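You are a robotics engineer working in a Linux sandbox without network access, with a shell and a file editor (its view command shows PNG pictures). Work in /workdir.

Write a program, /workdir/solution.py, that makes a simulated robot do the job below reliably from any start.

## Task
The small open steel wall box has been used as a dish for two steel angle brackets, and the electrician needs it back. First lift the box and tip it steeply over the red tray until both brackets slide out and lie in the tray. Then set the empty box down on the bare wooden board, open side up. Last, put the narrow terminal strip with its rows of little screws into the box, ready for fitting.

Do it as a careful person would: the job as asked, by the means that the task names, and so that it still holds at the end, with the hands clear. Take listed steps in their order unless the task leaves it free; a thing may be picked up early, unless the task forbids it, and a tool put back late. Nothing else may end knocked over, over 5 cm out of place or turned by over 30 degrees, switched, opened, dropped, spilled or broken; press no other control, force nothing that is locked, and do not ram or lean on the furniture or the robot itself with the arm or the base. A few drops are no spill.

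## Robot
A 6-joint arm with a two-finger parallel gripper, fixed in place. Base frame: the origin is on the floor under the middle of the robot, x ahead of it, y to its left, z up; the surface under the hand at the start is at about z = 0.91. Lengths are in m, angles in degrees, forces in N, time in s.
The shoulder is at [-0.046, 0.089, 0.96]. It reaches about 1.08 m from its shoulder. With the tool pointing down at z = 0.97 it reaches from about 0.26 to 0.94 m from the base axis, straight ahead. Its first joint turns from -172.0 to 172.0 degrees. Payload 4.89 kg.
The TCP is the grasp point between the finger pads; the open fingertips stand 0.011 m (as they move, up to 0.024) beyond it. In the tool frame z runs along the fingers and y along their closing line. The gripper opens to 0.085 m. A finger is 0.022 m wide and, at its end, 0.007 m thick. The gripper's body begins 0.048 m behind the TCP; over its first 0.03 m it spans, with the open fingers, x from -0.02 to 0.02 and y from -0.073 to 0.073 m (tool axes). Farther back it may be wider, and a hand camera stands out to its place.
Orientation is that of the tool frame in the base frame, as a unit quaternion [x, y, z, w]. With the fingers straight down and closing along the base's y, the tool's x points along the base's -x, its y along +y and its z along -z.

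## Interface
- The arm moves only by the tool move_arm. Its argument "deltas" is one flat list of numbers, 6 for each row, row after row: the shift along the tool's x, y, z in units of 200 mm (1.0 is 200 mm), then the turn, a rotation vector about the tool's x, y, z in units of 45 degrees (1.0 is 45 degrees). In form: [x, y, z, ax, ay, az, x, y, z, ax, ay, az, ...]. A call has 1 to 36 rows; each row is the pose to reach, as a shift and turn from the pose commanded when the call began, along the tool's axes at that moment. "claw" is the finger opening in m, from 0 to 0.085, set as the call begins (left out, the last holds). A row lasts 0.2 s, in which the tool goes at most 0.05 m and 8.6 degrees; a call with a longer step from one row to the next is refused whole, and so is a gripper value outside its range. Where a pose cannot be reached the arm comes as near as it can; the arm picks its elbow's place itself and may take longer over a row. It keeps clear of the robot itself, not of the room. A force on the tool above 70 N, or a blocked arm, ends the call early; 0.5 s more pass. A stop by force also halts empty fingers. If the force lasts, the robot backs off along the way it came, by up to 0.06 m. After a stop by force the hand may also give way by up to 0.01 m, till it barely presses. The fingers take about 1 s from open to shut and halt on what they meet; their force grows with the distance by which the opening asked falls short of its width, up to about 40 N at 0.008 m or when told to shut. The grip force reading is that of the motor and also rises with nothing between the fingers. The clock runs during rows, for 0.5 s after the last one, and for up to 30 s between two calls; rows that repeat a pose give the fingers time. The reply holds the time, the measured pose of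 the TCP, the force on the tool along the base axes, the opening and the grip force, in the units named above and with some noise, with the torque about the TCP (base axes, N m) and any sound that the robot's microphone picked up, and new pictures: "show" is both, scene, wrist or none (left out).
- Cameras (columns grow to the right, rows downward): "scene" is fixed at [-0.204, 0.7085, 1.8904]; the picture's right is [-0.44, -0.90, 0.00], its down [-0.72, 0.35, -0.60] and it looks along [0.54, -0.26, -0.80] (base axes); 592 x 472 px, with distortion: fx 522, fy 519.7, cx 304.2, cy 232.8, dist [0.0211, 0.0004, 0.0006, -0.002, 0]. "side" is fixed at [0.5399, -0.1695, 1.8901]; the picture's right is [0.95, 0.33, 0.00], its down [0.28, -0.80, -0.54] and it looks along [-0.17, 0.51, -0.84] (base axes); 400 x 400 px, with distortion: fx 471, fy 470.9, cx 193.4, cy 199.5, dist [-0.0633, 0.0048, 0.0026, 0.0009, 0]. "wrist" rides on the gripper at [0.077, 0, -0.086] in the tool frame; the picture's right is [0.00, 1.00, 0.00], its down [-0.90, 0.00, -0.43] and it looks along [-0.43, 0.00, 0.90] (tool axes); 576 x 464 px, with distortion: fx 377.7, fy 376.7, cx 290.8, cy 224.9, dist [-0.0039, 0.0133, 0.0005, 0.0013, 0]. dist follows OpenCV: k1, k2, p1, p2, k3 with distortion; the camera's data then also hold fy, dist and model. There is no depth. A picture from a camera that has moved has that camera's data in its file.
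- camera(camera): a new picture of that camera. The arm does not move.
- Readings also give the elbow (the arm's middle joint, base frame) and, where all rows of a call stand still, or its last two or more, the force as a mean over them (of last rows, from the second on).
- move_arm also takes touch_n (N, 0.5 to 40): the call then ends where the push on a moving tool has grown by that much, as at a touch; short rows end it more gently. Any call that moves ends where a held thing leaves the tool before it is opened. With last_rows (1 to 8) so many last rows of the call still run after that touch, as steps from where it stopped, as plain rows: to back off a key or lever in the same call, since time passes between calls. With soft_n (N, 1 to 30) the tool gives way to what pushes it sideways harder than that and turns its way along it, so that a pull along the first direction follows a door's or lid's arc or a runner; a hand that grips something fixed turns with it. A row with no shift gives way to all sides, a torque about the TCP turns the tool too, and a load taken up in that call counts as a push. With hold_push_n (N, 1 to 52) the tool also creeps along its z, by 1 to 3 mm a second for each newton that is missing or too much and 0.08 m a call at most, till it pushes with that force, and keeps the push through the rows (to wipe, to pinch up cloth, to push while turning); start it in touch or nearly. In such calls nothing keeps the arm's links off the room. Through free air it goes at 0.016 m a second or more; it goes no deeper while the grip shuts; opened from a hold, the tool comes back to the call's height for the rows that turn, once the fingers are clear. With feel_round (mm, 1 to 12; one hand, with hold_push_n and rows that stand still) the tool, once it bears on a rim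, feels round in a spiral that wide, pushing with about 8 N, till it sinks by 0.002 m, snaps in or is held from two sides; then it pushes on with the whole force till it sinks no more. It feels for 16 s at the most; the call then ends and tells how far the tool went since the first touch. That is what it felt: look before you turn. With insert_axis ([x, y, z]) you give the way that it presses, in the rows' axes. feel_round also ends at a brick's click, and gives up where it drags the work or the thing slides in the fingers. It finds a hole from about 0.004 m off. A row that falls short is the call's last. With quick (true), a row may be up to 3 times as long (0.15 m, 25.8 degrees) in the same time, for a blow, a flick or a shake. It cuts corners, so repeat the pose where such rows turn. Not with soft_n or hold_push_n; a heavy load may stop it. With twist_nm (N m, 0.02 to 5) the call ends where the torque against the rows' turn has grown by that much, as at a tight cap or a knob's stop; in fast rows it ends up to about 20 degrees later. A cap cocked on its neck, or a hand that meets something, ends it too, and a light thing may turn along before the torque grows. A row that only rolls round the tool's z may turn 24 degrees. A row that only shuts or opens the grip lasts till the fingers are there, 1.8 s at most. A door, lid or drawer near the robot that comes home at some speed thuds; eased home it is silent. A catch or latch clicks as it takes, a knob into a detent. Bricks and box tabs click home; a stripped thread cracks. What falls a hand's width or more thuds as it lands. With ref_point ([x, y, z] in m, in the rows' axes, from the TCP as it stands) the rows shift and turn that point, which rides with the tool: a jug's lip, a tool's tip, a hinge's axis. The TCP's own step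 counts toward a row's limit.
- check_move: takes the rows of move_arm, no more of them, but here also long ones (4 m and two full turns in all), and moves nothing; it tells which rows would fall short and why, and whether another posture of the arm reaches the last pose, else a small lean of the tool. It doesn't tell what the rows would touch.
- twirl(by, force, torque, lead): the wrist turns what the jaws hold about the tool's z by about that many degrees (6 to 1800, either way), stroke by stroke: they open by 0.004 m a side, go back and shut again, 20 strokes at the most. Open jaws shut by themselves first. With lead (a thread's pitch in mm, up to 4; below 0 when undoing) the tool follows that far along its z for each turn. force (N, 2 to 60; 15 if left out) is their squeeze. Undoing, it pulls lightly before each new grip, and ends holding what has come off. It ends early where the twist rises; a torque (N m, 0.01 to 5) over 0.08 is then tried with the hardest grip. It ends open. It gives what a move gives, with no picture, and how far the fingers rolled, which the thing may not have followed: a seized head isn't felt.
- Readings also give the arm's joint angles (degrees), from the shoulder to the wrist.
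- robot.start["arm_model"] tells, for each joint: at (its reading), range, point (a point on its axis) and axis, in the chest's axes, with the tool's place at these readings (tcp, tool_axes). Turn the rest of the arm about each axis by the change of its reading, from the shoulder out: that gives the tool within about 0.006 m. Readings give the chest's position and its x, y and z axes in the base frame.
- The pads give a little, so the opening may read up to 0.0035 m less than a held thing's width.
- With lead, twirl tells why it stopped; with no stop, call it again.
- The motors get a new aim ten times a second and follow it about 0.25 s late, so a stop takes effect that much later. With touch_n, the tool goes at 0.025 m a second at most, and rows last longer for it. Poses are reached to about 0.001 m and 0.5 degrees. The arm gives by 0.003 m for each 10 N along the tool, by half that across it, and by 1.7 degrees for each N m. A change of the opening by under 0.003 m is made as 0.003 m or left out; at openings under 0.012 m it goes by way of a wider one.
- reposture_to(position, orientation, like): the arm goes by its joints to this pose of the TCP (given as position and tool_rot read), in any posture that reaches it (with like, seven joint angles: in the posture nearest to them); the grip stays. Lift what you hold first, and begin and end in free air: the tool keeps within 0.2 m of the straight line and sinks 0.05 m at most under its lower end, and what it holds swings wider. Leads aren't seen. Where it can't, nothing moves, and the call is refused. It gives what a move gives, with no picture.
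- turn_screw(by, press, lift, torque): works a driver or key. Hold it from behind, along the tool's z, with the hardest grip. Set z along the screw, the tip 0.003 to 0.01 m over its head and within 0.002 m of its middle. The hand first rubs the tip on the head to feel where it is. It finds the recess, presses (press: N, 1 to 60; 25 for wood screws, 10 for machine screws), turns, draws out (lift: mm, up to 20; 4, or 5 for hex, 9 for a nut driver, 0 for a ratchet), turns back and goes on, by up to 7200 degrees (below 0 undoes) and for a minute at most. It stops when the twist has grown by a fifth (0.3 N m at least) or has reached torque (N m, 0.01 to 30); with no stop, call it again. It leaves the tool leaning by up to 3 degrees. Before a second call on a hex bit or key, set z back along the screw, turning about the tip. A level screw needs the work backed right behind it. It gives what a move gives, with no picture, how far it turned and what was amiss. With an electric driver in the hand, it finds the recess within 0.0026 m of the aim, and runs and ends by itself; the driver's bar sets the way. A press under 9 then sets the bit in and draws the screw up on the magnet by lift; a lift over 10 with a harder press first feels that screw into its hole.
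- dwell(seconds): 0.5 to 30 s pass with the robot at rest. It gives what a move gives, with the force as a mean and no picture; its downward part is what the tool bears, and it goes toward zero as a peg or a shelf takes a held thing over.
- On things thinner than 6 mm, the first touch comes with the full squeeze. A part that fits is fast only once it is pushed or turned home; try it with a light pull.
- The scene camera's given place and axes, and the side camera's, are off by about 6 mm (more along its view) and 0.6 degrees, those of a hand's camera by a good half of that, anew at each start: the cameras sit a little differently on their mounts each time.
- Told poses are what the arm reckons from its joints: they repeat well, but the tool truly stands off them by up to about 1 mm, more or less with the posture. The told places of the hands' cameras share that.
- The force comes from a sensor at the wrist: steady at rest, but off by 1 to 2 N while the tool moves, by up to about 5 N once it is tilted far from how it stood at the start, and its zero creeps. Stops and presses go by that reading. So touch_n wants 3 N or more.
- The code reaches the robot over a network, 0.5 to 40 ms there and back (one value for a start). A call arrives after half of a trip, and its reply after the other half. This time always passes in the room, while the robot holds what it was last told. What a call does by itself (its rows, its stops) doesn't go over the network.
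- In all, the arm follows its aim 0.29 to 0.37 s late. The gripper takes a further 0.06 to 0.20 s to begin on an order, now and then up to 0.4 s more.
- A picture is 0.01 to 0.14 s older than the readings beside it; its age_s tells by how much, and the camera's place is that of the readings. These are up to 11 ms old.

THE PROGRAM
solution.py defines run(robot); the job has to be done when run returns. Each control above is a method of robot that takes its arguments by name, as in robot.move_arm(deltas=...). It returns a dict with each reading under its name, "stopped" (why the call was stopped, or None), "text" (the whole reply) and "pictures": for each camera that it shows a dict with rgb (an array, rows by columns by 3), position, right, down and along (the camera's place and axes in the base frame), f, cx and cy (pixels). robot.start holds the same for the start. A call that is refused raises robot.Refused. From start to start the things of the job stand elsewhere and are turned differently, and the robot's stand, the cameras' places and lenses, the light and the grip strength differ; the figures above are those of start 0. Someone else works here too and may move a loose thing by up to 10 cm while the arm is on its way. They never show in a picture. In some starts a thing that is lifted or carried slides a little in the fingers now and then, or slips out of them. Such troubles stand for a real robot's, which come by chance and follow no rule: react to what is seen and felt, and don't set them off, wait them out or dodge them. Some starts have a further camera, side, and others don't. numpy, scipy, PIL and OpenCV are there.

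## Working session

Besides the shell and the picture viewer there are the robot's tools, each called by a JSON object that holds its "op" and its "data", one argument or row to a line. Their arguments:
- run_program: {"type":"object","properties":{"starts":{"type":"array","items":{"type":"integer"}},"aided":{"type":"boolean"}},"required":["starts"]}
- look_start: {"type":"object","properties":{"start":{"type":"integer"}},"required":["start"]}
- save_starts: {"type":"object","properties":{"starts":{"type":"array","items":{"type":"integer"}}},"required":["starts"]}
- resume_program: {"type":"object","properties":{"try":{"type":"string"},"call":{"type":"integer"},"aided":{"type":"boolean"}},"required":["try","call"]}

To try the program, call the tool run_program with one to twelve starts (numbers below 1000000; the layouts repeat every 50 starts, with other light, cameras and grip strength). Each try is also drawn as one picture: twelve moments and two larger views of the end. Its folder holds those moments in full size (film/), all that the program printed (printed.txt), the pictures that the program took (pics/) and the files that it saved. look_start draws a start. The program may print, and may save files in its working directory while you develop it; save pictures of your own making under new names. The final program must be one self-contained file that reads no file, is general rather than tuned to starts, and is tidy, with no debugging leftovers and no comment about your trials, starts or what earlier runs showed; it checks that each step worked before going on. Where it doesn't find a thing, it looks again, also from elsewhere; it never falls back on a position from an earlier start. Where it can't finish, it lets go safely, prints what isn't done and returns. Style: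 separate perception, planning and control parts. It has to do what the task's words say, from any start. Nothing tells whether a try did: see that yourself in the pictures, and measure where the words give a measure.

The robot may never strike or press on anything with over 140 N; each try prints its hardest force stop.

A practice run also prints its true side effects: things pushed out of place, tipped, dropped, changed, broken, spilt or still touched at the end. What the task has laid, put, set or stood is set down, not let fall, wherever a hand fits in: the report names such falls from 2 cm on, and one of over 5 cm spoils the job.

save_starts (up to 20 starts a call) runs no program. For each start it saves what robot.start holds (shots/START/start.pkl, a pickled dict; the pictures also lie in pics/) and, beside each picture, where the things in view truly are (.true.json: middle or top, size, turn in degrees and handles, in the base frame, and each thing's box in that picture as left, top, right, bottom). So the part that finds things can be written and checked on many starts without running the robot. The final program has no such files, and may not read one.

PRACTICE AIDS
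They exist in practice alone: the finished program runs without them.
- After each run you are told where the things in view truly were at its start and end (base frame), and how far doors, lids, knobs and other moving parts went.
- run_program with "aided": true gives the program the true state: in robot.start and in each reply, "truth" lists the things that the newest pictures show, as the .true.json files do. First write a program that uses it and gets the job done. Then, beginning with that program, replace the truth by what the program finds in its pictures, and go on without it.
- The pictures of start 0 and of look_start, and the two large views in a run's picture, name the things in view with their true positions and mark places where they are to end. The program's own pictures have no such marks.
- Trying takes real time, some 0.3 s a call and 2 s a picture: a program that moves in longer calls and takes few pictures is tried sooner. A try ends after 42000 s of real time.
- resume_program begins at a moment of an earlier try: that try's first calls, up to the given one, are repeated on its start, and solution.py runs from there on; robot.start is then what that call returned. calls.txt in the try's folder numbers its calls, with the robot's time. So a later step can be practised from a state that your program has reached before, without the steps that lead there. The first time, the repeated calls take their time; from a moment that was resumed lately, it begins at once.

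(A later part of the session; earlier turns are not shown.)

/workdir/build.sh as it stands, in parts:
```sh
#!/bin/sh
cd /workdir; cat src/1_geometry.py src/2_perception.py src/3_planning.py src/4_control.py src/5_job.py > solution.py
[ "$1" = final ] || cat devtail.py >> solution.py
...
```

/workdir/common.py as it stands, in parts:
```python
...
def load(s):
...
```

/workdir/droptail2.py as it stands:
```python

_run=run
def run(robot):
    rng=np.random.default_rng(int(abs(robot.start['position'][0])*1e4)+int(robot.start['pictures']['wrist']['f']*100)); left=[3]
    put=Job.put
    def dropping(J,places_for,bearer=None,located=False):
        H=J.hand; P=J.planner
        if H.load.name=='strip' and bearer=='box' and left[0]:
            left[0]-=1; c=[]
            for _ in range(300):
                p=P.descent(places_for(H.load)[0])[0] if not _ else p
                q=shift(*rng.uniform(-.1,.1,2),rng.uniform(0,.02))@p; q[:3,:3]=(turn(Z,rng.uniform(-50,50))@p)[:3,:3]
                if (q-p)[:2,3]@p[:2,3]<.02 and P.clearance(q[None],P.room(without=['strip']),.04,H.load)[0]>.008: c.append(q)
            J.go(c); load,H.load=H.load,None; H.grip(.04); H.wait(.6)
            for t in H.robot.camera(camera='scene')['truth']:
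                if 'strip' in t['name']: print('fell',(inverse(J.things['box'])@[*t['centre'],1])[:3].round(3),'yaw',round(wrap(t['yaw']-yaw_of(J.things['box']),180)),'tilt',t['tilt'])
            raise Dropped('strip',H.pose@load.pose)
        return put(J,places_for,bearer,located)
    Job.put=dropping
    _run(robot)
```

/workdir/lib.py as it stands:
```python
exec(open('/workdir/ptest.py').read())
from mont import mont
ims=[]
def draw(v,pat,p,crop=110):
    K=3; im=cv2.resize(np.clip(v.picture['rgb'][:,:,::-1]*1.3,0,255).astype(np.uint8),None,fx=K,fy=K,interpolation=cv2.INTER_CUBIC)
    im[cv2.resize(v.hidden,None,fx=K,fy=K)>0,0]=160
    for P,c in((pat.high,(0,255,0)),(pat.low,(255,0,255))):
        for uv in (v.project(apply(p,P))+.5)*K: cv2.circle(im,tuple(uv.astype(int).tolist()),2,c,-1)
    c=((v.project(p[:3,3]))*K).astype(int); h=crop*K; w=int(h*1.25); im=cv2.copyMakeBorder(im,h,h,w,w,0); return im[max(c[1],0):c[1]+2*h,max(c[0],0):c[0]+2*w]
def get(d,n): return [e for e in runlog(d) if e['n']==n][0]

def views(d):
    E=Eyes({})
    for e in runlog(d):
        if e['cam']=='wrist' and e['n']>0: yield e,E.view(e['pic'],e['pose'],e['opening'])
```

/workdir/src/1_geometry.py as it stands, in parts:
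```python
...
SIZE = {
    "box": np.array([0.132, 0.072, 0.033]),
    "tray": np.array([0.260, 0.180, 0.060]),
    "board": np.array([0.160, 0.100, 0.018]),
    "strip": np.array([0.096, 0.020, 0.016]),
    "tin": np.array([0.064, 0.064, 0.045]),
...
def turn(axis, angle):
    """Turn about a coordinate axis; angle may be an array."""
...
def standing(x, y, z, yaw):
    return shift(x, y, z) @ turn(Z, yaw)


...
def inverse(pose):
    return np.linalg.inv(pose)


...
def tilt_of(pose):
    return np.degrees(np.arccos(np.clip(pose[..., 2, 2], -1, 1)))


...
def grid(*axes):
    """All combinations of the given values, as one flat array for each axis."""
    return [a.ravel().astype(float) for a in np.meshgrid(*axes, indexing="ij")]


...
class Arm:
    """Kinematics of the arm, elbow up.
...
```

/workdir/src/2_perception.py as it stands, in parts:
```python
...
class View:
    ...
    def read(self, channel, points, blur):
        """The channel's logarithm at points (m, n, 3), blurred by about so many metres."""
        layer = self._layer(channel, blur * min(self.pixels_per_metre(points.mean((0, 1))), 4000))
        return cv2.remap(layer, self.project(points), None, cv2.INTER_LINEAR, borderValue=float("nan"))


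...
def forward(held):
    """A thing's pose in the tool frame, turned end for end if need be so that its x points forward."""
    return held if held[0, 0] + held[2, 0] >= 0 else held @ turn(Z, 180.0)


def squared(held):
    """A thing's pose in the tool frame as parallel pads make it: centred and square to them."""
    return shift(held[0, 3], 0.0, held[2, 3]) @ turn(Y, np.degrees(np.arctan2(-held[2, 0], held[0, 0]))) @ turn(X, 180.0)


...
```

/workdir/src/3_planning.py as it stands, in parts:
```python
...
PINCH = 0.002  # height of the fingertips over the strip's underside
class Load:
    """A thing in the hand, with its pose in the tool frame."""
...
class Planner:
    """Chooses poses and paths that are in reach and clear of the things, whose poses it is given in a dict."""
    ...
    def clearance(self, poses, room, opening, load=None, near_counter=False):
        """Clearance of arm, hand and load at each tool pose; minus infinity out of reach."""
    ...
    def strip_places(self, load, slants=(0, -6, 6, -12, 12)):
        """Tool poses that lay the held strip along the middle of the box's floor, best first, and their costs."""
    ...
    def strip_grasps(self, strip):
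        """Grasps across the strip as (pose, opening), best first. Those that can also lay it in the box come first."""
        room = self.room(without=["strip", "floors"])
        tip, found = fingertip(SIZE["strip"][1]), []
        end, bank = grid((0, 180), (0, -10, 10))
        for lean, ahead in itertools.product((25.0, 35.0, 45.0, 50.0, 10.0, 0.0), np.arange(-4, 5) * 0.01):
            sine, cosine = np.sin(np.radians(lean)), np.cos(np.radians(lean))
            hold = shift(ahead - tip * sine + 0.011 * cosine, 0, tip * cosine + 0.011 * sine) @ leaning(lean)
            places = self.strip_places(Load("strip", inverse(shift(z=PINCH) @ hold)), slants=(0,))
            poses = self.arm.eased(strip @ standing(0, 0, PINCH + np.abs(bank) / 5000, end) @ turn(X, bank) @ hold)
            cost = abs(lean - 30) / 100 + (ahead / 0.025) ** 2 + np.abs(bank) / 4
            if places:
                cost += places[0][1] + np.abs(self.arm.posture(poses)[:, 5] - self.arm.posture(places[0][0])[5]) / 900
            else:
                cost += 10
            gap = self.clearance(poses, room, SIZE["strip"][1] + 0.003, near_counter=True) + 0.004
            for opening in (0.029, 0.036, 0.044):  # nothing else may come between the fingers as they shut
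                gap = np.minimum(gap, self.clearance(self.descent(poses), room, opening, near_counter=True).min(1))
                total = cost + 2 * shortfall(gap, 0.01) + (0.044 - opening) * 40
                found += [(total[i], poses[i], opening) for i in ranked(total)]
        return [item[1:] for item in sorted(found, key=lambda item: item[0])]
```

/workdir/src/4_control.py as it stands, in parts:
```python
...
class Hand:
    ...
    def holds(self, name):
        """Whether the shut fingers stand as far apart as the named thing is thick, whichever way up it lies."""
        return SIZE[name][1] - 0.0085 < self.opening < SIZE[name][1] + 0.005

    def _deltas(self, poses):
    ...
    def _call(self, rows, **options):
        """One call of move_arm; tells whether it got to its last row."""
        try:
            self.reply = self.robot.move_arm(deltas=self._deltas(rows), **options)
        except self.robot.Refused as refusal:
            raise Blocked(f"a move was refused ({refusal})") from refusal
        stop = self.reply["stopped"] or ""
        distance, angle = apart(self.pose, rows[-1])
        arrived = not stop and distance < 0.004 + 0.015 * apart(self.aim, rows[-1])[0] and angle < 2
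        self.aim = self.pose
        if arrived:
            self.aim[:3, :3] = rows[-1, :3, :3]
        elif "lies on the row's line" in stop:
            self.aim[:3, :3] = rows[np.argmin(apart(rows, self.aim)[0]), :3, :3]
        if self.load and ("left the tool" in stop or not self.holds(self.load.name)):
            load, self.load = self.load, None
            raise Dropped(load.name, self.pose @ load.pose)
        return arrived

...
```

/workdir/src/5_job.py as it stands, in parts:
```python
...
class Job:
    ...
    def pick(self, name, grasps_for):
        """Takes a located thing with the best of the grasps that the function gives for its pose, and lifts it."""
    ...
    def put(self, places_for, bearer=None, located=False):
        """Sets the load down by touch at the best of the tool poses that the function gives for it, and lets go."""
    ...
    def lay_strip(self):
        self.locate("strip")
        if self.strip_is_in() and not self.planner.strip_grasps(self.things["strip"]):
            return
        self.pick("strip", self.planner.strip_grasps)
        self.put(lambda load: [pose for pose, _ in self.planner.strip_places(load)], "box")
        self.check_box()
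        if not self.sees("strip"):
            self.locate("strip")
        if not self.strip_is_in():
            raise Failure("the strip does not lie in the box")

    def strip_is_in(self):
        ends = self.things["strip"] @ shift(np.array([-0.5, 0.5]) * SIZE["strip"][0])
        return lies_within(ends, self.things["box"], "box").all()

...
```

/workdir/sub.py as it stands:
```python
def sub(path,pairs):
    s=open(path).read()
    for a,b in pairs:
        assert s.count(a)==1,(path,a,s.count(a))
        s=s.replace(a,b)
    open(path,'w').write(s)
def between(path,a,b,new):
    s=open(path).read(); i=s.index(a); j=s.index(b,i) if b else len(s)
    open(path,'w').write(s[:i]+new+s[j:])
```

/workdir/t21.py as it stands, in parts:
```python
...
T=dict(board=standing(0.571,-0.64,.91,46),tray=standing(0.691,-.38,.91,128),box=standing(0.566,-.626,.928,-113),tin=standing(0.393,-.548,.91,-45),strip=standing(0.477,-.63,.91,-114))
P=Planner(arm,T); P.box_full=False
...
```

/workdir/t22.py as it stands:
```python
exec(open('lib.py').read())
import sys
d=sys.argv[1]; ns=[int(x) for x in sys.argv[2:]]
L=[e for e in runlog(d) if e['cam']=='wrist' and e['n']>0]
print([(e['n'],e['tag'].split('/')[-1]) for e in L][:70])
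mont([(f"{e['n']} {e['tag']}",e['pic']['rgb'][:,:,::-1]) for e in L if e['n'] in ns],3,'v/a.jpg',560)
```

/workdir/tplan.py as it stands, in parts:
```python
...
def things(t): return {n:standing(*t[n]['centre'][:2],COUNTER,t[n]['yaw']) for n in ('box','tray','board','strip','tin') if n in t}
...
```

{"op": "run_program", "data": {
  "starts": [52,75,57,62],
  "aided": true
}}

```text
start 52: the program ran to its end; ended at 154 s after 93 calls; force stops 0; side effects: none; picture: runs/022_start52/film.png
truly, at the start (base frame, m): double back box middle [0.45, 0.492, 0.926], turned 45.0 degrees; odds tray middle [0.494, 0.829, 0.94], turned 160.0 degrees; angle bracket middle [0.429, 0.471, 0.934], turned 45.0 degrees; angle bracket middle [0.471, 0.513, 0.934], turned 45.0 degrees; bare skirting sample middle [0.721, 0.664, 0.919], turned 26.0 degrees; terminal strip middle [0.568, 0.409, 0.918], turned -80.0 degrees
truly, at the end (base frame, m): double back box middle [0.719, 0.666, 0.944], turned 26.0 degrees; odds tray middle [0.492, 0.824, 0.94], turned 160.0 degrees; angle bracket middle [0.449, 0.821, 0.934], turned -8.0 degrees; angle bracket middle [0.537, 0.812, 0.934], turned 23.0 degrees; bare skirting sample middle [0.721, 0.664, 0.919], turned 26.0 degrees; terminal strip middle [0.727, 0.65, 0.94], turned 25.0 degrees; far top drawer middle [0.533, 0.651, 0.759], slid to 0.0 (shut 0.0, open 0.42); tin of flux middle [0.683, 0.457, 0.932], turned 45.0 degrees
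truly, parts that move: far top drawer slides from 0 (shut) to 420 (open) mm: 0 at the start, 0 to 0 on the way, 0 at the end; oven mode dial turns from 0 (shut) to 270 (open) degrees: 0 at the start, 0 to 0 on the way, 0 at the end; far middle drawer slides from 0 (shut) to 420 (open) mm: 0 at the start, 0 to 0 on the way, 0 at the end
Setback while trying to lay the strip in the box: the strip slipped out of the fingers.
fell [-0.002 -0.019  0.012] yaw -1 tilt 180
Setback while trying to lay the strip in the box: the strip slipped out of the fingers.

start 75: the program ran to its end; ended at 319 s after 137 calls; force stops 0; side effects: none; picture: runs/022_start75/film.png
truly, at the start (base frame, m): double back box middle [0.545, 0.487, 0.926], turned 45.0 degrees; odds tray middle [0.384, 0.721, 0.94], turned 17.0 degrees; angle bracket middle [0.524, 0.466, 0.934], turned 45.0 degrees; angle bracket middle [0.566, 0.508, 0.934], turned 45.0 degrees; bare skirting sample middle [0.693, 0.802, 0.919], turned -85.0 degrees; terminal strip middle [0.666, 0.41, 0.918], turned -54.0 degrees
truly, at the end (base frame, m): 
truly, parts that move: far top drawer slides from 0 (shut) to 420 (open) mm: 0 at the start, 0 to 0 on the way, 0 at the end; far middle drawer slides from 0 (shut) to 420 (open) mm: 0 at the start, 0 to 0 on the way, 0 at the end
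Setback while trying to lay the strip in the box: the strip slipped out of the fingers.
fell [-0.074  0.125 -0.01 ] yaw 19 tilt 0
Setback while trying to lay the strip in the box: the strip slipped out of the fingers.
Setback while trying to lay the strip in the box: the strip slipped out of the fingers.
Setback while trying to lay the strip in the box: there is no room for the hand at the strip.
Setback while trying to lay the strip in the box: there is no room for the hand at the strip.
Setback while trying to lay the strip in the box: there is no room for the hand at the strip.
Setback while trying to lay the strip in the box: there is no room for the hand at the strip.
Setback while trying to lay the strip in the box: there is no room for the hand at the strip.
Setback while trying to lay the strip in the box: there is no room for the hand at the strip.
Setback while trying to lay the strip in the box: there is no room for the hand at the strip.
Setback while trying to lay the strip in the box: there is no room for the hand at the strip.
Setback while trying to lay the strip in the box: there is no room for the hand at the strip.
Not done: lay the strip in the box; make sure of the brackets in the tray

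start 57: the program ran to its end; ended at 631 s after 693 calls; force stops 0; side effects: none; picture: runs/022_start57/film.png
truly, at the start (base frame, m): double back box middle [0.486, 0.546, 0.926], turned 45.0 degrees; odds tray middle [0.226, 0.769, 0.94], turned 30.0 degrees; angle bracket middle [0.465, 0.525, 0.934], turned 45.0 degrees; angle bracket middle [0.507, 0.568, 0.934], turned 45.0 degrees; bare skirting sample middle [0.68, 0.749, 0.919], turned -130.0 degrees; terminal strip middle [0.623, 0.595, 0.918], turned 59.0 degrees
truly, at the end (base frame, m): double back box middle [0.561, 0.682, 0.937], turned 53.0 degrees; odds tray middle [0.226, 0.769, 0.94], turned 30.0 degrees; angle bracket middle [0.175, 0.678, 0.934], turned 138.0 degrees; angle bracket middle [0.257, 0.82, 0.934], turned 164.0 degrees; bare skirting sample middle [0.681, 0.749, 0.919], turned -130.0 degrees; terminal strip middle [0.55, 0.687, 0.932], turned 54.0 degrees; far top drawer middle [0.497, 0.686, 0.759], slid to 0.0 (shut 0.0, open 0.42); tin of flux middle [0.719, 0.511, 0.932], turned 45.0 degrees; far middle drawer middle [0.497, 0.686, 0.598], slid to 0.0 (shut 0.0, open 0.42)
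truly, parts that move: oven mode dial turns from 0 (shut) to 270 (open) degrees: 0 at the start, 0 to 0 on the way, 0 at the end; far top drawer slides from 0 (shut) to 420 (open) mm: 0 at the start, 0 to 0 on the way, 0 at the end; far middle drawer slides from 0 (shut) to 420 (open) mm: 0 at the start, 0 to 0 on the way, 0 at the end
fell [-0.014  0.012  0.012] yaw -4 tilt 0
Setback while trying to lay the strip in the box: the strip slipped out of the fingers.
fell [-0.199  0.029 -0.008] yaw -69 tilt 105
Setback while trying to lay the strip in the box: the strip slipped out of the fingers.
fell [0.003 0.024 0.012] yaw -7 tilt 0
Setback while trying to lay the strip in the box: the strip slipped out of the fingers.
Setback while trying to lay the strip in the box: the box is nowhere to be seen.
Setback while trying to lay the strip in the box: the strip did not come to rest at the height expected.
Setback while trying to lay the strip in the box: the box is nowhere to be seen.
Not done: lay the strip in the box; make sure of the brackets in the tray

start 62: the program ran to its end; ended at 975 s after 274 calls; force stops 0; side effects: none; picture: runs/022_start62/film.png
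truly, at the start (base frame, m): double back box middle [0.524, 0.508, 0.926], turned 45.0 degrees; odds tray middle [0.343, 0.777, 0.94], turned -24.0 degrees; angle bracket middle [0.503, 0.487, 0.934], turned 45.0 degrees; angle bracket middle [0.545, 0.53, 0.934], turned 45.0 degrees; bare skirting sample middle [0.705, 0.787, 0.919], turned -92.0 degrees; terminal strip middle [0.592, 0.36, 0.918], turned 151.0 degrees
truly, at the end (base frame, m): double back box middle [0.705, 0.786, 0.944], turned 88.0 degrees; odds tray middle [0.343, 0.775, 0.94], turned -24.0 degrees; angle bracket middle [0.394, 0.727, 0.934], turned 51.0 degrees; angle bracket middle [0.318, 0.734, 0.934], turned 41.0 degrees; bare skirting sample middle [0.705, 0.787, 0.919], turned -92.0 degrees; terminal strip middle [0.718, 0.757, 0.957], turned 102.0 degrees; tin of flux middle [0.757, 0.473, 0.932], turned 45.0 degrees; far top drawer middle [0.533, 0.651, 0.759], slid to 0.0 (shut 0.0, open 0.42)
truly, parts that move: far top drawer slides from 0 (shut) to 420 (open) mm: 0 at the start, 0 to 0 on the way, 0 at the end; far middle drawer slides from 0 (shut) to 420 (open) mm: 0 at the start, 0 to 0 on the way, 0 at the end; oven mode dial turns from 0 (shut) to 270 (open) degrees: 0 at the start, 0 to 0 on the way, 0 at the end; oven temperature dial turns from 0 (shut) to 260 (open) degrees: 0 at the start, 0 to 0 on the way, 0 at the end
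fell [-0.03  -0.015  0.029] yaw 14 tilt 20
Setback while trying to lay the strip in the box: the strip slipped out of the fingers.
Setback while trying to lay the strip in the box: there is no room for the hand at the strip.
Setback while trying to lay the strip in the box: there is no room for the hand at the strip.
Setback while trying to lay the strip in the box: there is no room for the hand at the strip.
Setback while trying to lay the strip in the box: the strip is nowhere to be seen.
Setback while trying to lay the strip in the box: there is no room for the hand at the strip.
Setback while trying to lay the strip in the box: there is no room for the hand at the strip.
Setback while trying to lay the strip in the box: there is no room for the hand at the strip.
Not done: lay the strip in the box; make sure of the brackets in the tray
```

```bash
cd /workdir && cat > tr.sh <<'E'
#!/bin/sh
# condensed trace: tr.sh dir from to
awk -v a=$2 -v b=$3 '/^#/{n=substr($1,2)+0} n>=a&&n<=b' runs/$1/trace.txt | sed -e 's/lay_strip\///; s/locate\/inspect\/look_at/insp/; s/ cpu=[0-9]*//; s/ t=[0-9.]*//' | awk '/picture$/{printf "%s",$0; next}{print}' | sed 's/  */ /g' | cut -c1-${4:-150}
E
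chmod +x tr.sh; ./tr.sh 022_start57 95 175 | head -90
```

```text
#96 pick/go p=[0.676, 0.745, 1.0109] op=0.0292 F=[1.6, 0.0, 0.4] 
#97 pick picture recheck strip [0.666 0.7419 0.931 ] yaw 43.4 tilt 0.0
#98 pick/close_on p=[0.6767, 0.7458, 0.9616] op=0.0292 F=[1.7, 0.7, 2.7] {'touch_n': 4.0} 
#99 pick/close_on p=[0.6766, 0.7456, 0.9613] op=0.0204 F=[1.7, 0.2, 2.1] {'claw': 0.0} 
#100 pick/close_on p=[0.6762, 0.7457, 1.0287] op=0.0204 F=[1.6, 0.1, -0.2] 
#102 go p=[0.655, 0.7141, 1.0519] op=0.0204 F=[1.0, -0.5, -0.3] 
#103 go p=[0.6326, 0.6855, 1.0246] op=0.0204 F=[1.0, -1.3, -0.6] 
#104 lay_strip p=[0.6324, 0.6854, 1.0246] op=0.04 F=[0.9, -1.2, -0.1] {'claw': 0.04} 
#105 lay_strip p=[0.6324, 0.6855, 1.0246] op=0.04 F=[0.9, -1.4, 0.1] 
#106 lay_strip picture#108 insp/go p=[0.5924, 0.6271, 1.0535] op=0.04 F=[1.3, 0.7, 0.3] 
#109 insp p=[0.5925, 0.6271, 1.0532] op=0.0852 F=[1.6, 0.8, 0.2] {'claw': 0.085} 
#110 insp picture find strip [0.5323 0.6139 0.91 ] yaw 159.7 tilt 0.0
#111 pick p=[0.5925, 0.6271, 1.0532] op=0.044 F=[1.6, 0.7, 0.5] {'claw': 0.044} 
#113 pick/go p=[0.5368, 0.6126, 0.9876] op=0.044 F=[-0.3, -2.9, -0.2] 
#114 pick picture recheck strip [0.5304 0.6162 0.91 ] yaw 159.8 tilt 0.0
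#115 pick/close_on p=[0.5341, 0.6146, 0.9368] op=0.044 F=[-0.2, -2.5, 0.0] {'touch_n': 4.0} 
#116 pick/close_on p=[0.5341, 0.6146, 0.9368] op=0.016 F=[-0.1, -2.5, 0.3] {'claw': 0.0} 
#117 pick/close_on p=[0.5345, 0.615, 1.0078] op=0.016 F=[-0.3, -2.3, -0.3] 
#119 go p=[0.6931, 0.7384, 1.0081] op=0.016 F=[1.3, -1.3, -0.2] 
#120 lay_strip p=[0.6931, 0.7383, 1.0079] op=0.04 F=[1.1, -1.2, -0.1] {'claw': 0.04} 
#121 lay_strip p=[0.6931, 0.7383, 1.0079] op=0.04 F=[1.1, -1.0, 0.2] 
#122 lay_strip picture#124 insp/go p=[0.6512, 0.6944, 1.0745] op=0.04 F=[1.6, 0.3, 0.5] 
#125 insp p=[0.6513, 0.6943, 1.0746] op=0.0852 F=[1.7, 0.5, 0.3] {'claw': 0.085} 
#126 insp picture find strip [0.6693 0.7612 0.931 ] yaw 41.1 tilt 0.0
#127 pick p=[0.6513, 0.6943, 1.0746] op=0.0444 F=[1.5, 0.8, 0.3] {'claw': 0.044} 
#129 pick/go p=[0.6516, 0.7199, 1.0403] op=0.0444 F=[1.7, 0.4, 0.6] 
#130 pick/go p=[0.6521, 0.7452, 1.0081] op=0.0444 F=[1.5, 0.9, 0.9] 
#131 pick picture recheck strip [0.6686 0.7616 0.931 ] yaw 41.0 tilt 0.0
#132 pick/close_on p=[0.6497, 0.7458, 0.9586] op=0.0444 F=[1.4, 1.0, 0.8] {'touch_n': 4.0} 
#133 pick/close_on p=[0.6497, 0.7454, 0.9602] op=0.0228 F=[2.4, 2.3, 3.9] {'claw': 0.0} 
#134 pick/close_on p=[0.6501, 0.7459, 1.0259] op=0.0232 F=[1.3, 1.0, -1.1] 
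#136 put/carry/go p=[0.6597, 0.7363, 1.0809] op=0.0232 F=[1.7, 1.0, -1.0] 
#137 put/carry/go p=[0.6669, 0.7252, 1.0087] op=0.0232 F=[1.5, 0.7, -1.0] 
#138 put/carry picture in_hand strip [11.7, 0.4, -7.8, 17.4]
 find box no
 confirm box False
#140 put/carry/insp/go p=[0.5779, 0.6176, 1.1036] op=0.0232 F=[1.3, 0.7, -0.8] 
#141 put/carry/insp picture in_hand strip [4.6, -1.2, 8.5, 10.9]
 find box no
 confirm box False
 find box rough no
#143 put/carry/insp/go p=[0.513, 0.54, 1.1614] op=0.0232 F=[1.7, 1.0, -0.9] 
#144 put/carry/insp picture in_hand strip [-8.0, -1.8, 5.4, 15.9]
 find box no
 confirm box False
 find box rough no
#146 put/carry/insp/go p=[0.6091, 0.6562, 1.0824] op=0.0232 F=[1.1, 0.3, -1.8] 
#147 put/carry/insp picture in_hand strip [-1.5, -2.0, -3.1, 11.6]
 find box no
 confirm box False
 find box rough no
#149 put/carry/locate/look_at/go p=[0.4619, 0.5764, 1.0827] op=0.0232 F=[1.8, 0.8, -1.0] 
#150 put/carry/locate/look_at picture in_hand strip [-0.5, -2.4, 0.4, 0.3]
 find box rough no
#152 put/carry/locate/look_at/go p=[0.6214, 0.425, 1.0834] op=0.0232 F=[1.6, 1.5, -0.7] 
#153 put/carry/locate/look_at picture in_hand strip [0.0, -2.3, -0.2, 0.0]
 find box rough no
#155 put/carry/locate/look_at/go p=[0.4, 0.4887, 1.1454] op=0.0232 F=[1.6, 0.2, -1.2] 
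#156 put/carry/locate/look_at picture in_hand strip [3.4, -2.0, 2.4, 2.3]
 find box rough no
#158 put/carry/locate/look_at/go p=[0.5352, 0.3596, 1.1463] op=0.0232 F=[1.3, 1.2, -1.0] 
#159 put/carry/locate/look_at picture in_hand strip [-2.8, -2.1, -2.0, 2.3]
 find box rough no
#161 put/carry/locate/look_at/go p=[0.2639, 0.674, 1.0827] op=0.0232 F=[1.9, -1.0, -1.3] 
#162 put/carry/locate/look_at picture in_hand strip [-0.9, -2.0, 0.2, 0.1]
 find box rough no
#164 put/carry/locate/look_at/go p=[0.2325, 0.5697, 1.1462] op=0.0232 F=[1.7, -0.2, -1.5] 
#165 put/carry/locate/look_at picture in_hand strip [0.4, -2.5, -0.9, 0.5]
 find box rough no
#166 put/carry/locate/look_at/go CHECK "would fall short: row 5, 6, 7 (row 5: the arm would meet the robot's body; short by 0.017 m and 1.0 degrees; a
#167 put/carry/locate/look_at/go CHECK "would fall short: row 5, 6, 7 (row 5: the arm would meet the robot's body; short by 0.017 m and 1.0 degrees; a
#168 put/carry/locate/look_at/go CHECK "would fall short: row 5, 6, 7, 8 (row 5: the arm would meet the robot's body; short by 0.006 m and 0.0 degrees
#169 put/carry/locate/look_at/go CHECK "would fall short: row 4, 5, 6 (row 4: the arm would meet the robot's body; short by 0.017 m and 2.0 degrees; n
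#170 put/carry/locate/look_at/go CHECK "would fall short: row 4, 5, 6 (row 4: the arm would meet the robot's body; short by 0.017 m and 2.0 degrees; n
#171 put/carry/locate/look_at/go CHECK "would fall short: row 4, 5, 6, 7 (row 4: the arm would meet the robot's body; short by 0.004 m and 0.0 degrees
#173 put/carry/locate/look_at/go p=[0.3224, 0.3761, 1.1683] op=0.0232 F=[1.2, 0.0, -1.4] 
#174 put/carry/locate/look_at picture in_hand strip [3.3, -3.1, 2.4, 1.3]
 find box rough no
```

```bash
cd /workdir && ./tr.sh 022_start52 76 93 | tail -16; echo; ./tr.sh 022_start75 88 114; python t22.py runs/022_start75 | tr -d "'" | tail -c 420
```

```text
#77 pick/go p=[0.5681, 0.4144, 0.9874] op=0.044 F=[-0.7, -0.3, 0.1] 
#78 pick picture recheck strip [0.567 0.4088 0.91 ] yaw -82.5 tilt 0.0
#79 pick/close_on p=[0.5667, 0.4128, 0.9374] op=0.044 F=[-0.1, -0.3, 0.5] {'touch_n': 4.0} 
#80 pick/close_on p=[0.5667, 0.4128, 0.9376] op=0.02 F=[0.0, -0.1, 0.4] {'claw': 0.0} 
#81 pick/close_on p=[0.5664, 0.4137, 1.0074] op=0.02 F=[-0.2, 0.0, -0.3] 
#83 go p=[0.6991, 0.6685, 1.019] op=0.0195 F=[-2.0, -1.2, -0.4] 
#84 lay_strip p=[0.6992, 0.6685, 1.0189] op=0.04 F=[-1.8, -1.2, -0.2] {'claw': 0.04} 
#85 lay_strip p=[0.6992, 0.6685, 1.0189] op=0.04 F=[-1.7, -1.3, -0.1] 
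#86 lay_strip picture#88 insp/go p=[0.6462, 0.6406, 1.0742] op=0.04 F=[-1.4, -1.0, -0.4] 
#89 insp p=[0.6463, 0.6405, 1.0741] op=0.0851 F=[-1.4, -0.9, -0.2] {'claw': 0.085} 
#90 insp picture find strip [0.7274 0.6502 0.931 ] yaw 25.6 tilt 0.0
#92 check_tray/insp/go p=[0.3807, 0.7275, 1.1017] op=0.0851 F=[-2.3, -0.7, 0.2] 
#93 check_tray/insp picture find tray [0.4925 0.8262 0.91 ] yaw 160.7 tilt 0.0

#88 insp p=[0.6061, 0.6782, 1.0538] op=0.0852 F=[-0.1, 0.7, -1.0] {'claw': 0.085} 
#89 insp picture find strip [0.5815 0.717 0.91 ] yaw 114.2 tilt 0.0
#90 pick p=[0.6061, 0.6782, 1.0539] op=0.0444 F=[0.0, 0.4, -1.1] {'claw': 0.044} 
#92 pick/go p=[0.5894, 0.7003, 0.9862] op=0.0444 F=[-0.8, 1.4, -0.3] 
#93 pick picture recheck strip [0.5794 0.7165 0.91 ] yaw 114.0 tilt 0.0
#94 pick/close_on p=[0.5863, 0.6994, 0.9358] op=0.0444 F=[-1.4, 1.5, 0.4] {'touch_n': 4.0} 
#95 pick/close_on p=[0.5863, 0.6994, 0.9358] op=0.02 F=[-1.3, 1.5, 0.8] {'claw': 0.0} 
#96 pick/close_on p=[0.587, 0.6999, 1.0068] op=0.02 F=[-1.0, 1.4, -0.3] 
#98 go p=[0.6621, 0.7369, 1.0213] op=0.02 F=[-1.0, 0.9, -1.6] 
#99 lay_strip p=[0.6621, 0.7369, 1.0213] op=0.04 F=[-1.2, 0.9, -1.0] {'claw': 0.04} 
#100 lay_strip p=[0.6621, 0.7369, 1.0213] op=0.04 F=[-1.1, 0.9, -1.3] 
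#101 lay_strip picture#103 insp/go p=[0.6194, 0.7054, 1.0716] op=0.04 F=[0.6, -0.7, -1.3] 
#104 insp p=[0.6192, 0.7055, 1.0717] op=0.0852 F=[0.1, 0.0, -1.3] {'claw': 0.085} 
#105 insp picture find strip no
 find strip rough [0.5269 0.762 0.91 ] yaw 98.7 tilt 0.0
#107 insp/go p=[0.4473, 0.6312, 1.102] op=0.0852 F=[-0.2, -0.5, -1.4] 
#108 insp picture find strip no
 find strip rough no
#110 insp/go p=[0.5069, 0.7291, 1.0232] op=0.0852 F=[0.0, -0.4, 0.0] 
#111 insp picture find strip [0.5283 0.7615 0.91 ] yaw 98.6 tilt 0.0
#113 insp/go p=[0.4952, 0.7075, 1.054] op=0.0852 F=[-0.5, -0.7, -0.1] 
#114 insp picture find strip [0.5282 0.7622 0.911 ] yaw 100.1 tilt 1.2
, look_at), (27, look_at), (30, pick), (32, is_in_reach), (37, carry), (43, empty_box), (46, look_at), (49, carry), (52, carry), (58, look_at), (61, look_at), (65, pick), (67, is_in_reach), (73, look_at), (77, pick), (89, look_at), (93, pick), (105, look_at), (108, look_at), (111, look_at), (114, look_at), (117, look_at), (120, look_at), (123, look_at), (126, look_at), (129, look_at), (132, look_at), (135, look_at)]Traceback (most recent call last):
  File "/workdir/t22.py", line 6, in <module>
    mont([(f"{e['n']} {e['tag']}",e['pic']['rgb'][:,:,::-1]) for e in L if e['n'] in ns],3,'v/a.jpg',560)
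    ~~~~^^^^^^^^^^^^^^^^^^^^^^^^^^^^^^^^^^^^^^^^^^^^^^^^^^^^^^^^^^^^^^^^^^^^^^^^^^^^^^^^^^^^^^^^^^^^^^^^^
  File "/workdir/mont.py", line 6, in mont
    out+=[out[0]*0]*(-len(out)%cols)
          ~~~^^^
IndexError: list index out of range
```

```bash
cd /workdir && grep -l "left the" runs/*/trace.txt | wc -l; ls -d runs/0* | wc -l; grep -h -H "left the" runs/*/trace.txt | sed -e 's/runs\///; s/\/trace.txt//; s/cpu=[0-9]* //; s/F=.*//' | cut -c1-140
```

```text
11
103
014_start153:#63 lay_strip/put/carry/go t=115.3 p=[0.7147, 0.6217, 1.074] op=0.0 
018_start52:#53 go t=78.0 p=[0.4152, 0.6297, 1.005] op=0.0 
019_start12:#74 lay_strip/pick/close_on t=126.2 p=[0.6639, 0.4011, 1.007] op=0.0 
019_start12:#87 lay_strip/pick/close_on t=162.6 p=[0.6619, 0.4363, 0.9982] op=0.0 
019_start12:#101 lay_strip/put/carry/go t=186.2 p=[0.6899, 0.5747, 1.0697] op=0.0 
019_start153:#60 lay_strip/put/carry/go t=106.6 p=[0.6654, 0.5313, 1.0581] op=0.0 
019_start153:#72 lay_strip/pick/close_on t=128.8 p=[0.6625, 0.5224, 1.0063] op=0.0 
019_start153:#91 stand_clear/put/carry/go t=173.6 p=[0.7105, 0.6133, 1.0404] op=0.0 
019_start19:#35 empty_box/take_box/pick/close_on t=56.6 p=[0.4138, 0.5761, 0.9917] op=0.0496 
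019_start19:#52 empty_box/take_box/pick/close_on t=79.5 p=[0.4133, 0.5759, 1.0038] op=0.0483 
019_start7:#76 lay_strip/put/carry/go t=113.9 p=[0.6585, 0.7225, 1.0338] op=0.0 
020_start58:#31 empty_box/take_box/pick/close_on t=45.2 p=[0.4069, -0.2935, 1.0041] op=0.0562 
021_start52:#66 lay_strip/go t=108.3 p=[0.5911, 0.4491, 1.0344] op=0.0 
021_start52:#78 lay_strip/pick/close_on t=143.0 p=[0.5675, 0.418, 1.0075] op=0.0 
021_start74:#90 lay_strip/pick/close_on t=214.9 p=[0.5588, 0.4734, 1.007] op=0.0 
022_start52:#70 lay_strip/pick/close_on t=110.7 p=[0.5659, 0.4133, 1.0073] op=0.0 
022_start75:#69 lay_strip/pick/close_on t=109.4 p=[0.6709, 0.4025, 1.0055] op=0.0 
```

```bash
cd /workdir && python - <<'E'
import json
for d,ns in (('022_start75',(68,69,79,80)),('022_start52',(69,70)),('019_start19',(34,35)),('019_start12',(101,))):
    for e in json.load(open(f'runs/{d}/log.json')):
        if e['n'] in ns: r=e['rep']; print(d,e['n'],r.get('clock'),r.get('position'),r.get('opening'),r.get('gripper_force'),r.get('stopped'),r.get('sound'))
E
./tr.sh 022_start75 64 81; sed -n 1,3p runs/022_start75/calls.txt | cut -c1-200
```

```text
022_start75 68 107.9 [0.6715, 0.4027, 0.936] 0.02 19.6 None None
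022_start75 69 109.4 [0.6709, 0.4025, 1.0055] 0.0 16.0 stopped in row 5: the held thing left the tool; the commanded pose is now the measured one None
022_start75 79 135.2 [0.6687, 0.4003, 0.9362] 0.02 19.7 None None
022_start75 80 136.8 [0.6684, 0.4015, 1.0062] 0.02 19.8 None None
022_start52 69 109.2 [0.5666, 0.4133, 0.9375] 0.02 25.4 None None
022_start52 70 110.7 [0.5659, 0.4133, 1.0073] 0.0 17.8 stopped in row 5: the held thing left the tool; the commanded pose is now the measured one None
019_start19 34 55.3 [0.4138, 0.5762, 0.9352] 0.0736 36.5 None None
019_start19 35 56.6 [0.4138, 0.5761, 0.9917] 0.0496 1.4 stopped in row 5: the held thing left the tool; the commanded pose is now the measured one None
019_start12 101 186.2 [0.6899, 0.5747, 1.0697] 0.0 22.5 stopped in row 22: the held thing left the tool; the commanded pose is now the measured one None
#64 pick/go p=[0.6725, 0.4029, 0.9862] op=0.044 F=[-1.3, 1.7, -0.3] 
#65 pick picture find strip [0.666 0.4098 0.91 ] yaw 126.0 tilt 0.0
 recheck strip [0.666 0.4098 0.91 ] yaw 126.0 tilt 0.0
#66 pick/close_on p=[0.6715, 0.4027, 0.9359] op=0.044 F=[-1.4, 1.7, 0.7] {'touch_n': 4.0} 
#67 pick/close_on/is_in_reach picture in_hand strip [0.4, 0.4, -0.7, 2.7]
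#68 pick/close_on p=[0.6715, 0.4027, 0.936] op=0.02 F=[-1.1, 1.8, 1.1] {'claw': 0.0} 
#69 pick/close_on p=[0.6709, 0.4025, 1.0055] op=0.0 F=[-1.7, 1.7, 1.1] stopped in row 5: the held thing left the tool; the commande 
#71 insp/go p=[0.6128, 0.3739, 1.0534] op=0.0 F=[-0.2, -0.9, -1.6] 
#72 insp p=[0.6128, 0.374, 1.0534] op=0.0848 F=[0.1, -0.8, -1.2] {'claw': 0.085} 
#73 insp picture find strip [0.6646 0.4077 0.91 ] yaw 133.5 tilt 0.0
#74 pick p=[0.6128, 0.374, 1.0535] op=0.044 F=[-0.1, -0.8, -1.4] {'claw': 0.044} 
#76 pick/go p=[0.6711, 0.4017, 0.9863] op=0.0436 F=[-1.8, 1.4, 0.8] 
#77 pick picture recheck strip [0.6629 0.4071 0.91 ] yaw 133.5 tilt 0.0
#78 pick/close_on p=[0.669, 0.4003, 0.9353] op=0.0436 F=[-1.7, 1.7, 0.8] {'touch_n': 4.0} 
#79 pick/close_on p=[0.6687, 0.4003, 0.9362] op=0.02 F=[-1.8, 1.2, 1.4] {'claw': 0.0} 
#80 pick/close_on p=[0.6684, 0.4015, 1.0062] op=0.02 F=[-1.2, 2.2, -0.8] 
1 0.0 s check_move
2 4.8 s move_arm
3 4.8 s camera
```

```bash
cd /workdir && cat > /tmp/e.py <<'E'
from sub import *
sub('src/4_control.py',[
('''        return SIZE[name][1] - 0.0085 < self.opening < SIZE[name][1] + 0.005
''','''        return not self._has_lost(name) and self.opening < 1.1 * SIZE[name][1]

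    def _has_lost(self, name):
        return self.opening < SIZE[name][1] - 0.0085
'''),
('''"left the tool" in stop or not self.holds(self.load.name)''','''"left the tool" in stop or self._has_lost(self.load.name)'''),
])
sub('src/5_job.py',[
('''        if self.strip_is_in() and not self.planner.strip_grasps(self.things["strip"]):
            return
        self.pick("strip", self.planner.strip_grasps)
        self.put(lambda load: [pose for pose, _ in self.planner.strip_places(load)], "box")
''','''        strip = self.things["strip"]
        if not self.strip_is_in() or (tilt_of(strip) > 10 and self.planner.strip_grasps(strip)):
            self.pick("strip", self.planner.strip_grasps)
            self.put(lambda load: [pose for pose, _ in self.planner.strip_places(load)], "box")
'''),
])
sub('src/3_planning.py',[
('''        end, bank = grid((0, 180), (0, -10, 10))
        for lean, ahead in itertools.product((25.0, 35.0, 45.0, 50.0, 10.0, 0.0), np.arange(-4, 5) * 0.01):
''','''        end, bank, shy = grid((0, 180), (0, -10, 10), (0, 0.003))
        for lean, ahead in itertools.product((25.0, 35.0, 45.0, 50.0, 10.0, 0.0, 60.0, 70.0), np.arange(-4, 5) * 0.01):
'''),
('''standing(0, 0, PINCH + np.abs(bank) / 5000, end)''','''standing(0, 0, PINCH + shy + np.abs(bank) / 5000, end)'''),
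('''(ahead / 0.025) ** 2 + np.abs(bank) / 4
''','''(ahead / 0.025) ** 2 + np.abs(bank) / 4 + shy * 1500
'''),
('''            gap = self.clearance(poses, room, SIZE["strip"][1] + 0.003, near_counter=True) + 0.004
            for opening in (0.029, 0.036, 0.044):  # nothing else may come between the fingers as they shut
''','''            # Nothing else may come between the fingers as they shut.
            gap = np.min([self.clearance(poses, room, opening, near_counter=True) for opening in (0.016, 0.023)], 0)
            gap = np.where(gap > 0, gap + 0.004, gap)
            for opening in (0.029, 0.036, 0.044):
'''),
])
E
PYTHONPATH=. python /tmp/e.py; cat t21.py; cat fake.py | head -30;  ./tr.sh 022_start62 64 100 | grep "find strip"
```

```text
import numpy as np, json, time
for f in ('1_geometry','2_perception','3_planning'): exec(open(f'src/{f}.py').read())
np.set_printoptions(precision=3,suppress=True,linewidth=200)
L=json.load(open('runs/020_start58/log.json')); arm=Arm(L[0]['rep'])
T=dict(board=standing(0.571,-0.64,.91,46),tray=standing(0.691,-.38,.91,128),box=standing(0.566,-.626,.928,-113),tin=standing(0.393,-.548,.91,-45),strip=standing(0.477,-.63,.91,-114))
P=Planner(arm,T); P.box_full=False
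t=time.time(); G=P.strip_grasps(T['strip']); print(len(G),time.time()-t)
for g,op in G[:4]: print(op,(inverse(T['strip'])@g)[:3,2:].T.ravel(),len(P.strip_places(Load('strip',squared(forward(inverse(g)@T['strip']))))))
rng=np.random.default_rng(0)
for i in range(30):
    while 1:
        S=standing(*(T['board'][:2,3]+rng.uniform(-.16,.16,2)),.91,rng.uniform(0,180)); pts=apply(S,along_ring(rectangle(.096,.02,.005),.005))
        g=P.room(without=['strip']).gap(pts,0.,True)
        if 0<g<.04 and S[:2,3]@T['board'][:2,3]<T['board'][:2,3]@T['board'][:2,3]+.02: break
    T['strip']=S; print(f"gap {g*1000:.0f}: {len(P.strip_grasps(S))}",end='; ',flush=True)
"""kinematic stand-in: only checks planning logic"""
import sys,numpy as np,time,io,contextlib
from scipy.spatial.transform import Rotation
from common import load
import solution as S
LONG={v:k for k,v in S.NAMES.items()}
class Fake:
    class Refused(Exception): pass
    def __init__(s,n):
        s.start,t=load(n); s.T={k:S.standing(*t[k]['centre'][:2],.91,t[k]['yaw']) for k in LONG if k in t}
        s.pose=S.shift(*s.start['position']); s.pose[:3,:3]=Rotation.from_quat(s.start['tool_rot']).as_matrix(); s.op=.085; s.held=None; s.start['truth']=s.truth(); s.t=0; s.arm=S.Arm(s.start)
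    def truth(s): return [dict(name=LONG[k],centre=list((p@[0,0,S.SIZE[k][2]/2,1])[:3]),yaw=float(S.yaw_of(p)),tilt=0,foot_top_z=[p[2,3],0]) for k,p in s.T.items()]
    def rep(s,**k): return dict(position=s.pose[:3,3].tolist(),tool_rot=Rotation.from_matrix(s.pose[:3,:3]).as_quat().tolist(),opening=s.op,stopped=None,text='',**k)
    def camera(s,camera): return s.rep(pictures={camera:1},truth=s.truth())
    def check_move(s,deltas): return s.rep()
    def dwell(s,seconds): return s.rep()
    def move_arm(s,deltas,claw=None,**k):
        d=np.reshape(deltas,(-1,6)); s.t+=len(d)*.2+.5
        L=S.shift(*(d[:,:3]*.2).T); L[:,:3,:3]=Rotation.from_rotvec(d[:,3:]*45,degrees=True).as_matrix()
        s.pose=s.pose@L[-1]
        if s.held: s.T[s.held[0]]=s.pose@s.held[1]
        if claw is not None:
            s.op=claw; s.held=None
            if claw==0:
                n=min(('box','strip'),key=lambda n:np.linalg.norm(s.T[n][:3,3]-s.pose[:3,3])); s.op=S.SIZE[n][1]; s.held=(n,S.inverse(s.pose)@s.T[n])
        return s.rep()
for n in eval(sys.argv[1]):
    f=Fake(n); t=time.time(); o=io.StringIO()
    with contextlib.redirect_stdout(o): S.run(f)
    print(n,f'{f.t:.0f}s cpu {time.time()-t:.1f}',[l for l in o.getvalue().split('\n') if 'FAIL' in l])
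#65 pick picture find strip [0.5922 0.3599 0.91 ] yaw 151.5 tilt 0.0
#72 pick/insp picture find strip [0.6395 0.3887 0.91 ] yaw 148.4 tilt 0.0
#76 pick picture find strip [0.64 0.3874 0.91 ] yaw 148.4 tilt 0.0
#89 insp picture find strip [0.7297 0.7542 0.9154] yaw 106.5 tilt 6.5
#92 insp picture find strip [0.7193 0.7579 0.9404] yaw 102.5 tilt 14.9
#95 insp picture find strip [0.7199 0.7581 0.9401] yaw 102.7 tilt 14.6
#98 insp picture find strip no
 find strip rough no
```

```bash
cd /workdir && cat > t25.py <<'E'
import numpy as np, json, time
for f in ('1_geometry','2_perception','3_planning'): exec(open(f'src/{f}.py').read())
np.set_printoptions(precision=3,suppress=True,linewidth=200)
def test(d,T):
    arm=Arm(json.load(open(f'runs/{d}/log.json'))[0]['rep']); P=Planner(arm,T); P.box_full=False
    t=time.time(); G=P.strip_grasps(T['strip']); print(d,len(G),round(time.time()-t,1))
    for g,op in G[:3]: print('  ',op,(inverse(T['strip'])@g)[:3,2:].T.ravel(),len(P.strip_places(Load('strip',squared(forward(inverse(g)@T['strip']))))))
B=dict(board=standing(0.705,.787,.91,-92),tray=standing(0.343,.777,.91,-24),box=standing(0.705,.786,.928,88),tin=standing(0.757,.473,.91,45))
test('022_start62',B|dict(strip=standing(0.7193,.7579,.9404,102.5)@turn(Y,14.9)))
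test('022_start62',B|dict(strip=standing(0.718,.757,.949,102)@turn(Y,20)))
test('022_start62',B|dict(strip=standing(0.64,.3874,.91,148)))
B=dict(board=standing(0.68,.749,.91,-130),tray=standing(0.226,.769,.91,30),box=standing(0.682,.748,.928,48),tin=standing(0.719,.511,.91,45))
test('022_start57',B|dict(strip=standing(0.6686,.7616,.931,41)))
B=dict(board=standing(0.693,.802,.91,-85),tray=standing(0.384,.721,.91,17),box=standing(0.69,.8,.928,90),tin=standing(0.76,.5,.91,45))
test('022_start75',B|dict(strip=standing(0.5283,.7615,.91,98.6)))
E
python t25.py; python t21.py | tail -1
```

```text
022_start62 7 2.2
   0.029 [ 0.866 -0.087 -0.492  0.005  0.004  0.025] 40
   0.029 [ 0.866 -0.087 -0.492  0.015  0.004  0.025] 36
   0.029 [ 0.94  -0.059 -0.337  0.012  0.003  0.022] 21
022_start62 105 2.0
   0.044 [ 0.94  -0.    -0.342 -0.048  0.     0.02 ] 22
   0.044 [ 0.866 -0.    -0.5   -0.055 -0.     0.023] 21
   0.044 [ 0.94  -0.    -0.342 -0.058 -0.     0.02 ] 21
022_start62 2427 2.7
   0.044 [ 0.574 -0.    -0.819 -0.014 -0.     0.027] 54
   0.044 [-0.574  0.    -0.819  0.014  0.     0.027] 54
   0.044 [ 0.707 -0.    -0.707 -0.009 -0.     0.026] 79
022_start57 0 2.3
022_start75 0 2.4
gap 22: 1136; gap 17: 943; gap 10: 1584; gap 12: 1749; gap 16: 1401; gap 27: 1363; gap 3: 401; gap 35: 1271; gap 20: 924; gap 23: 800; gap 23: 1324; gap 13: 1302; gap 31: 877; gap 7: 943; gap 35: 878; gap 27: 945; gap 17: 146; gap 27: 851; gap 4: 120; gap 34: 865; gap 13: 565; gap 28: 1148; gap 29: 890; gap 1: 906; gap 25: 865; gap 18: 873; gap 11: 1796; gap 7: 882; gap 25: 56; gap 1: 968; 
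```

```bash
cd /workdir && (cat src/[1-5]*.py devtail.py droptail2.py) > solution.py && python -c "import ast;ast.parse(open('/workdir/solution.py').read())"
```

```text
(no output)
```

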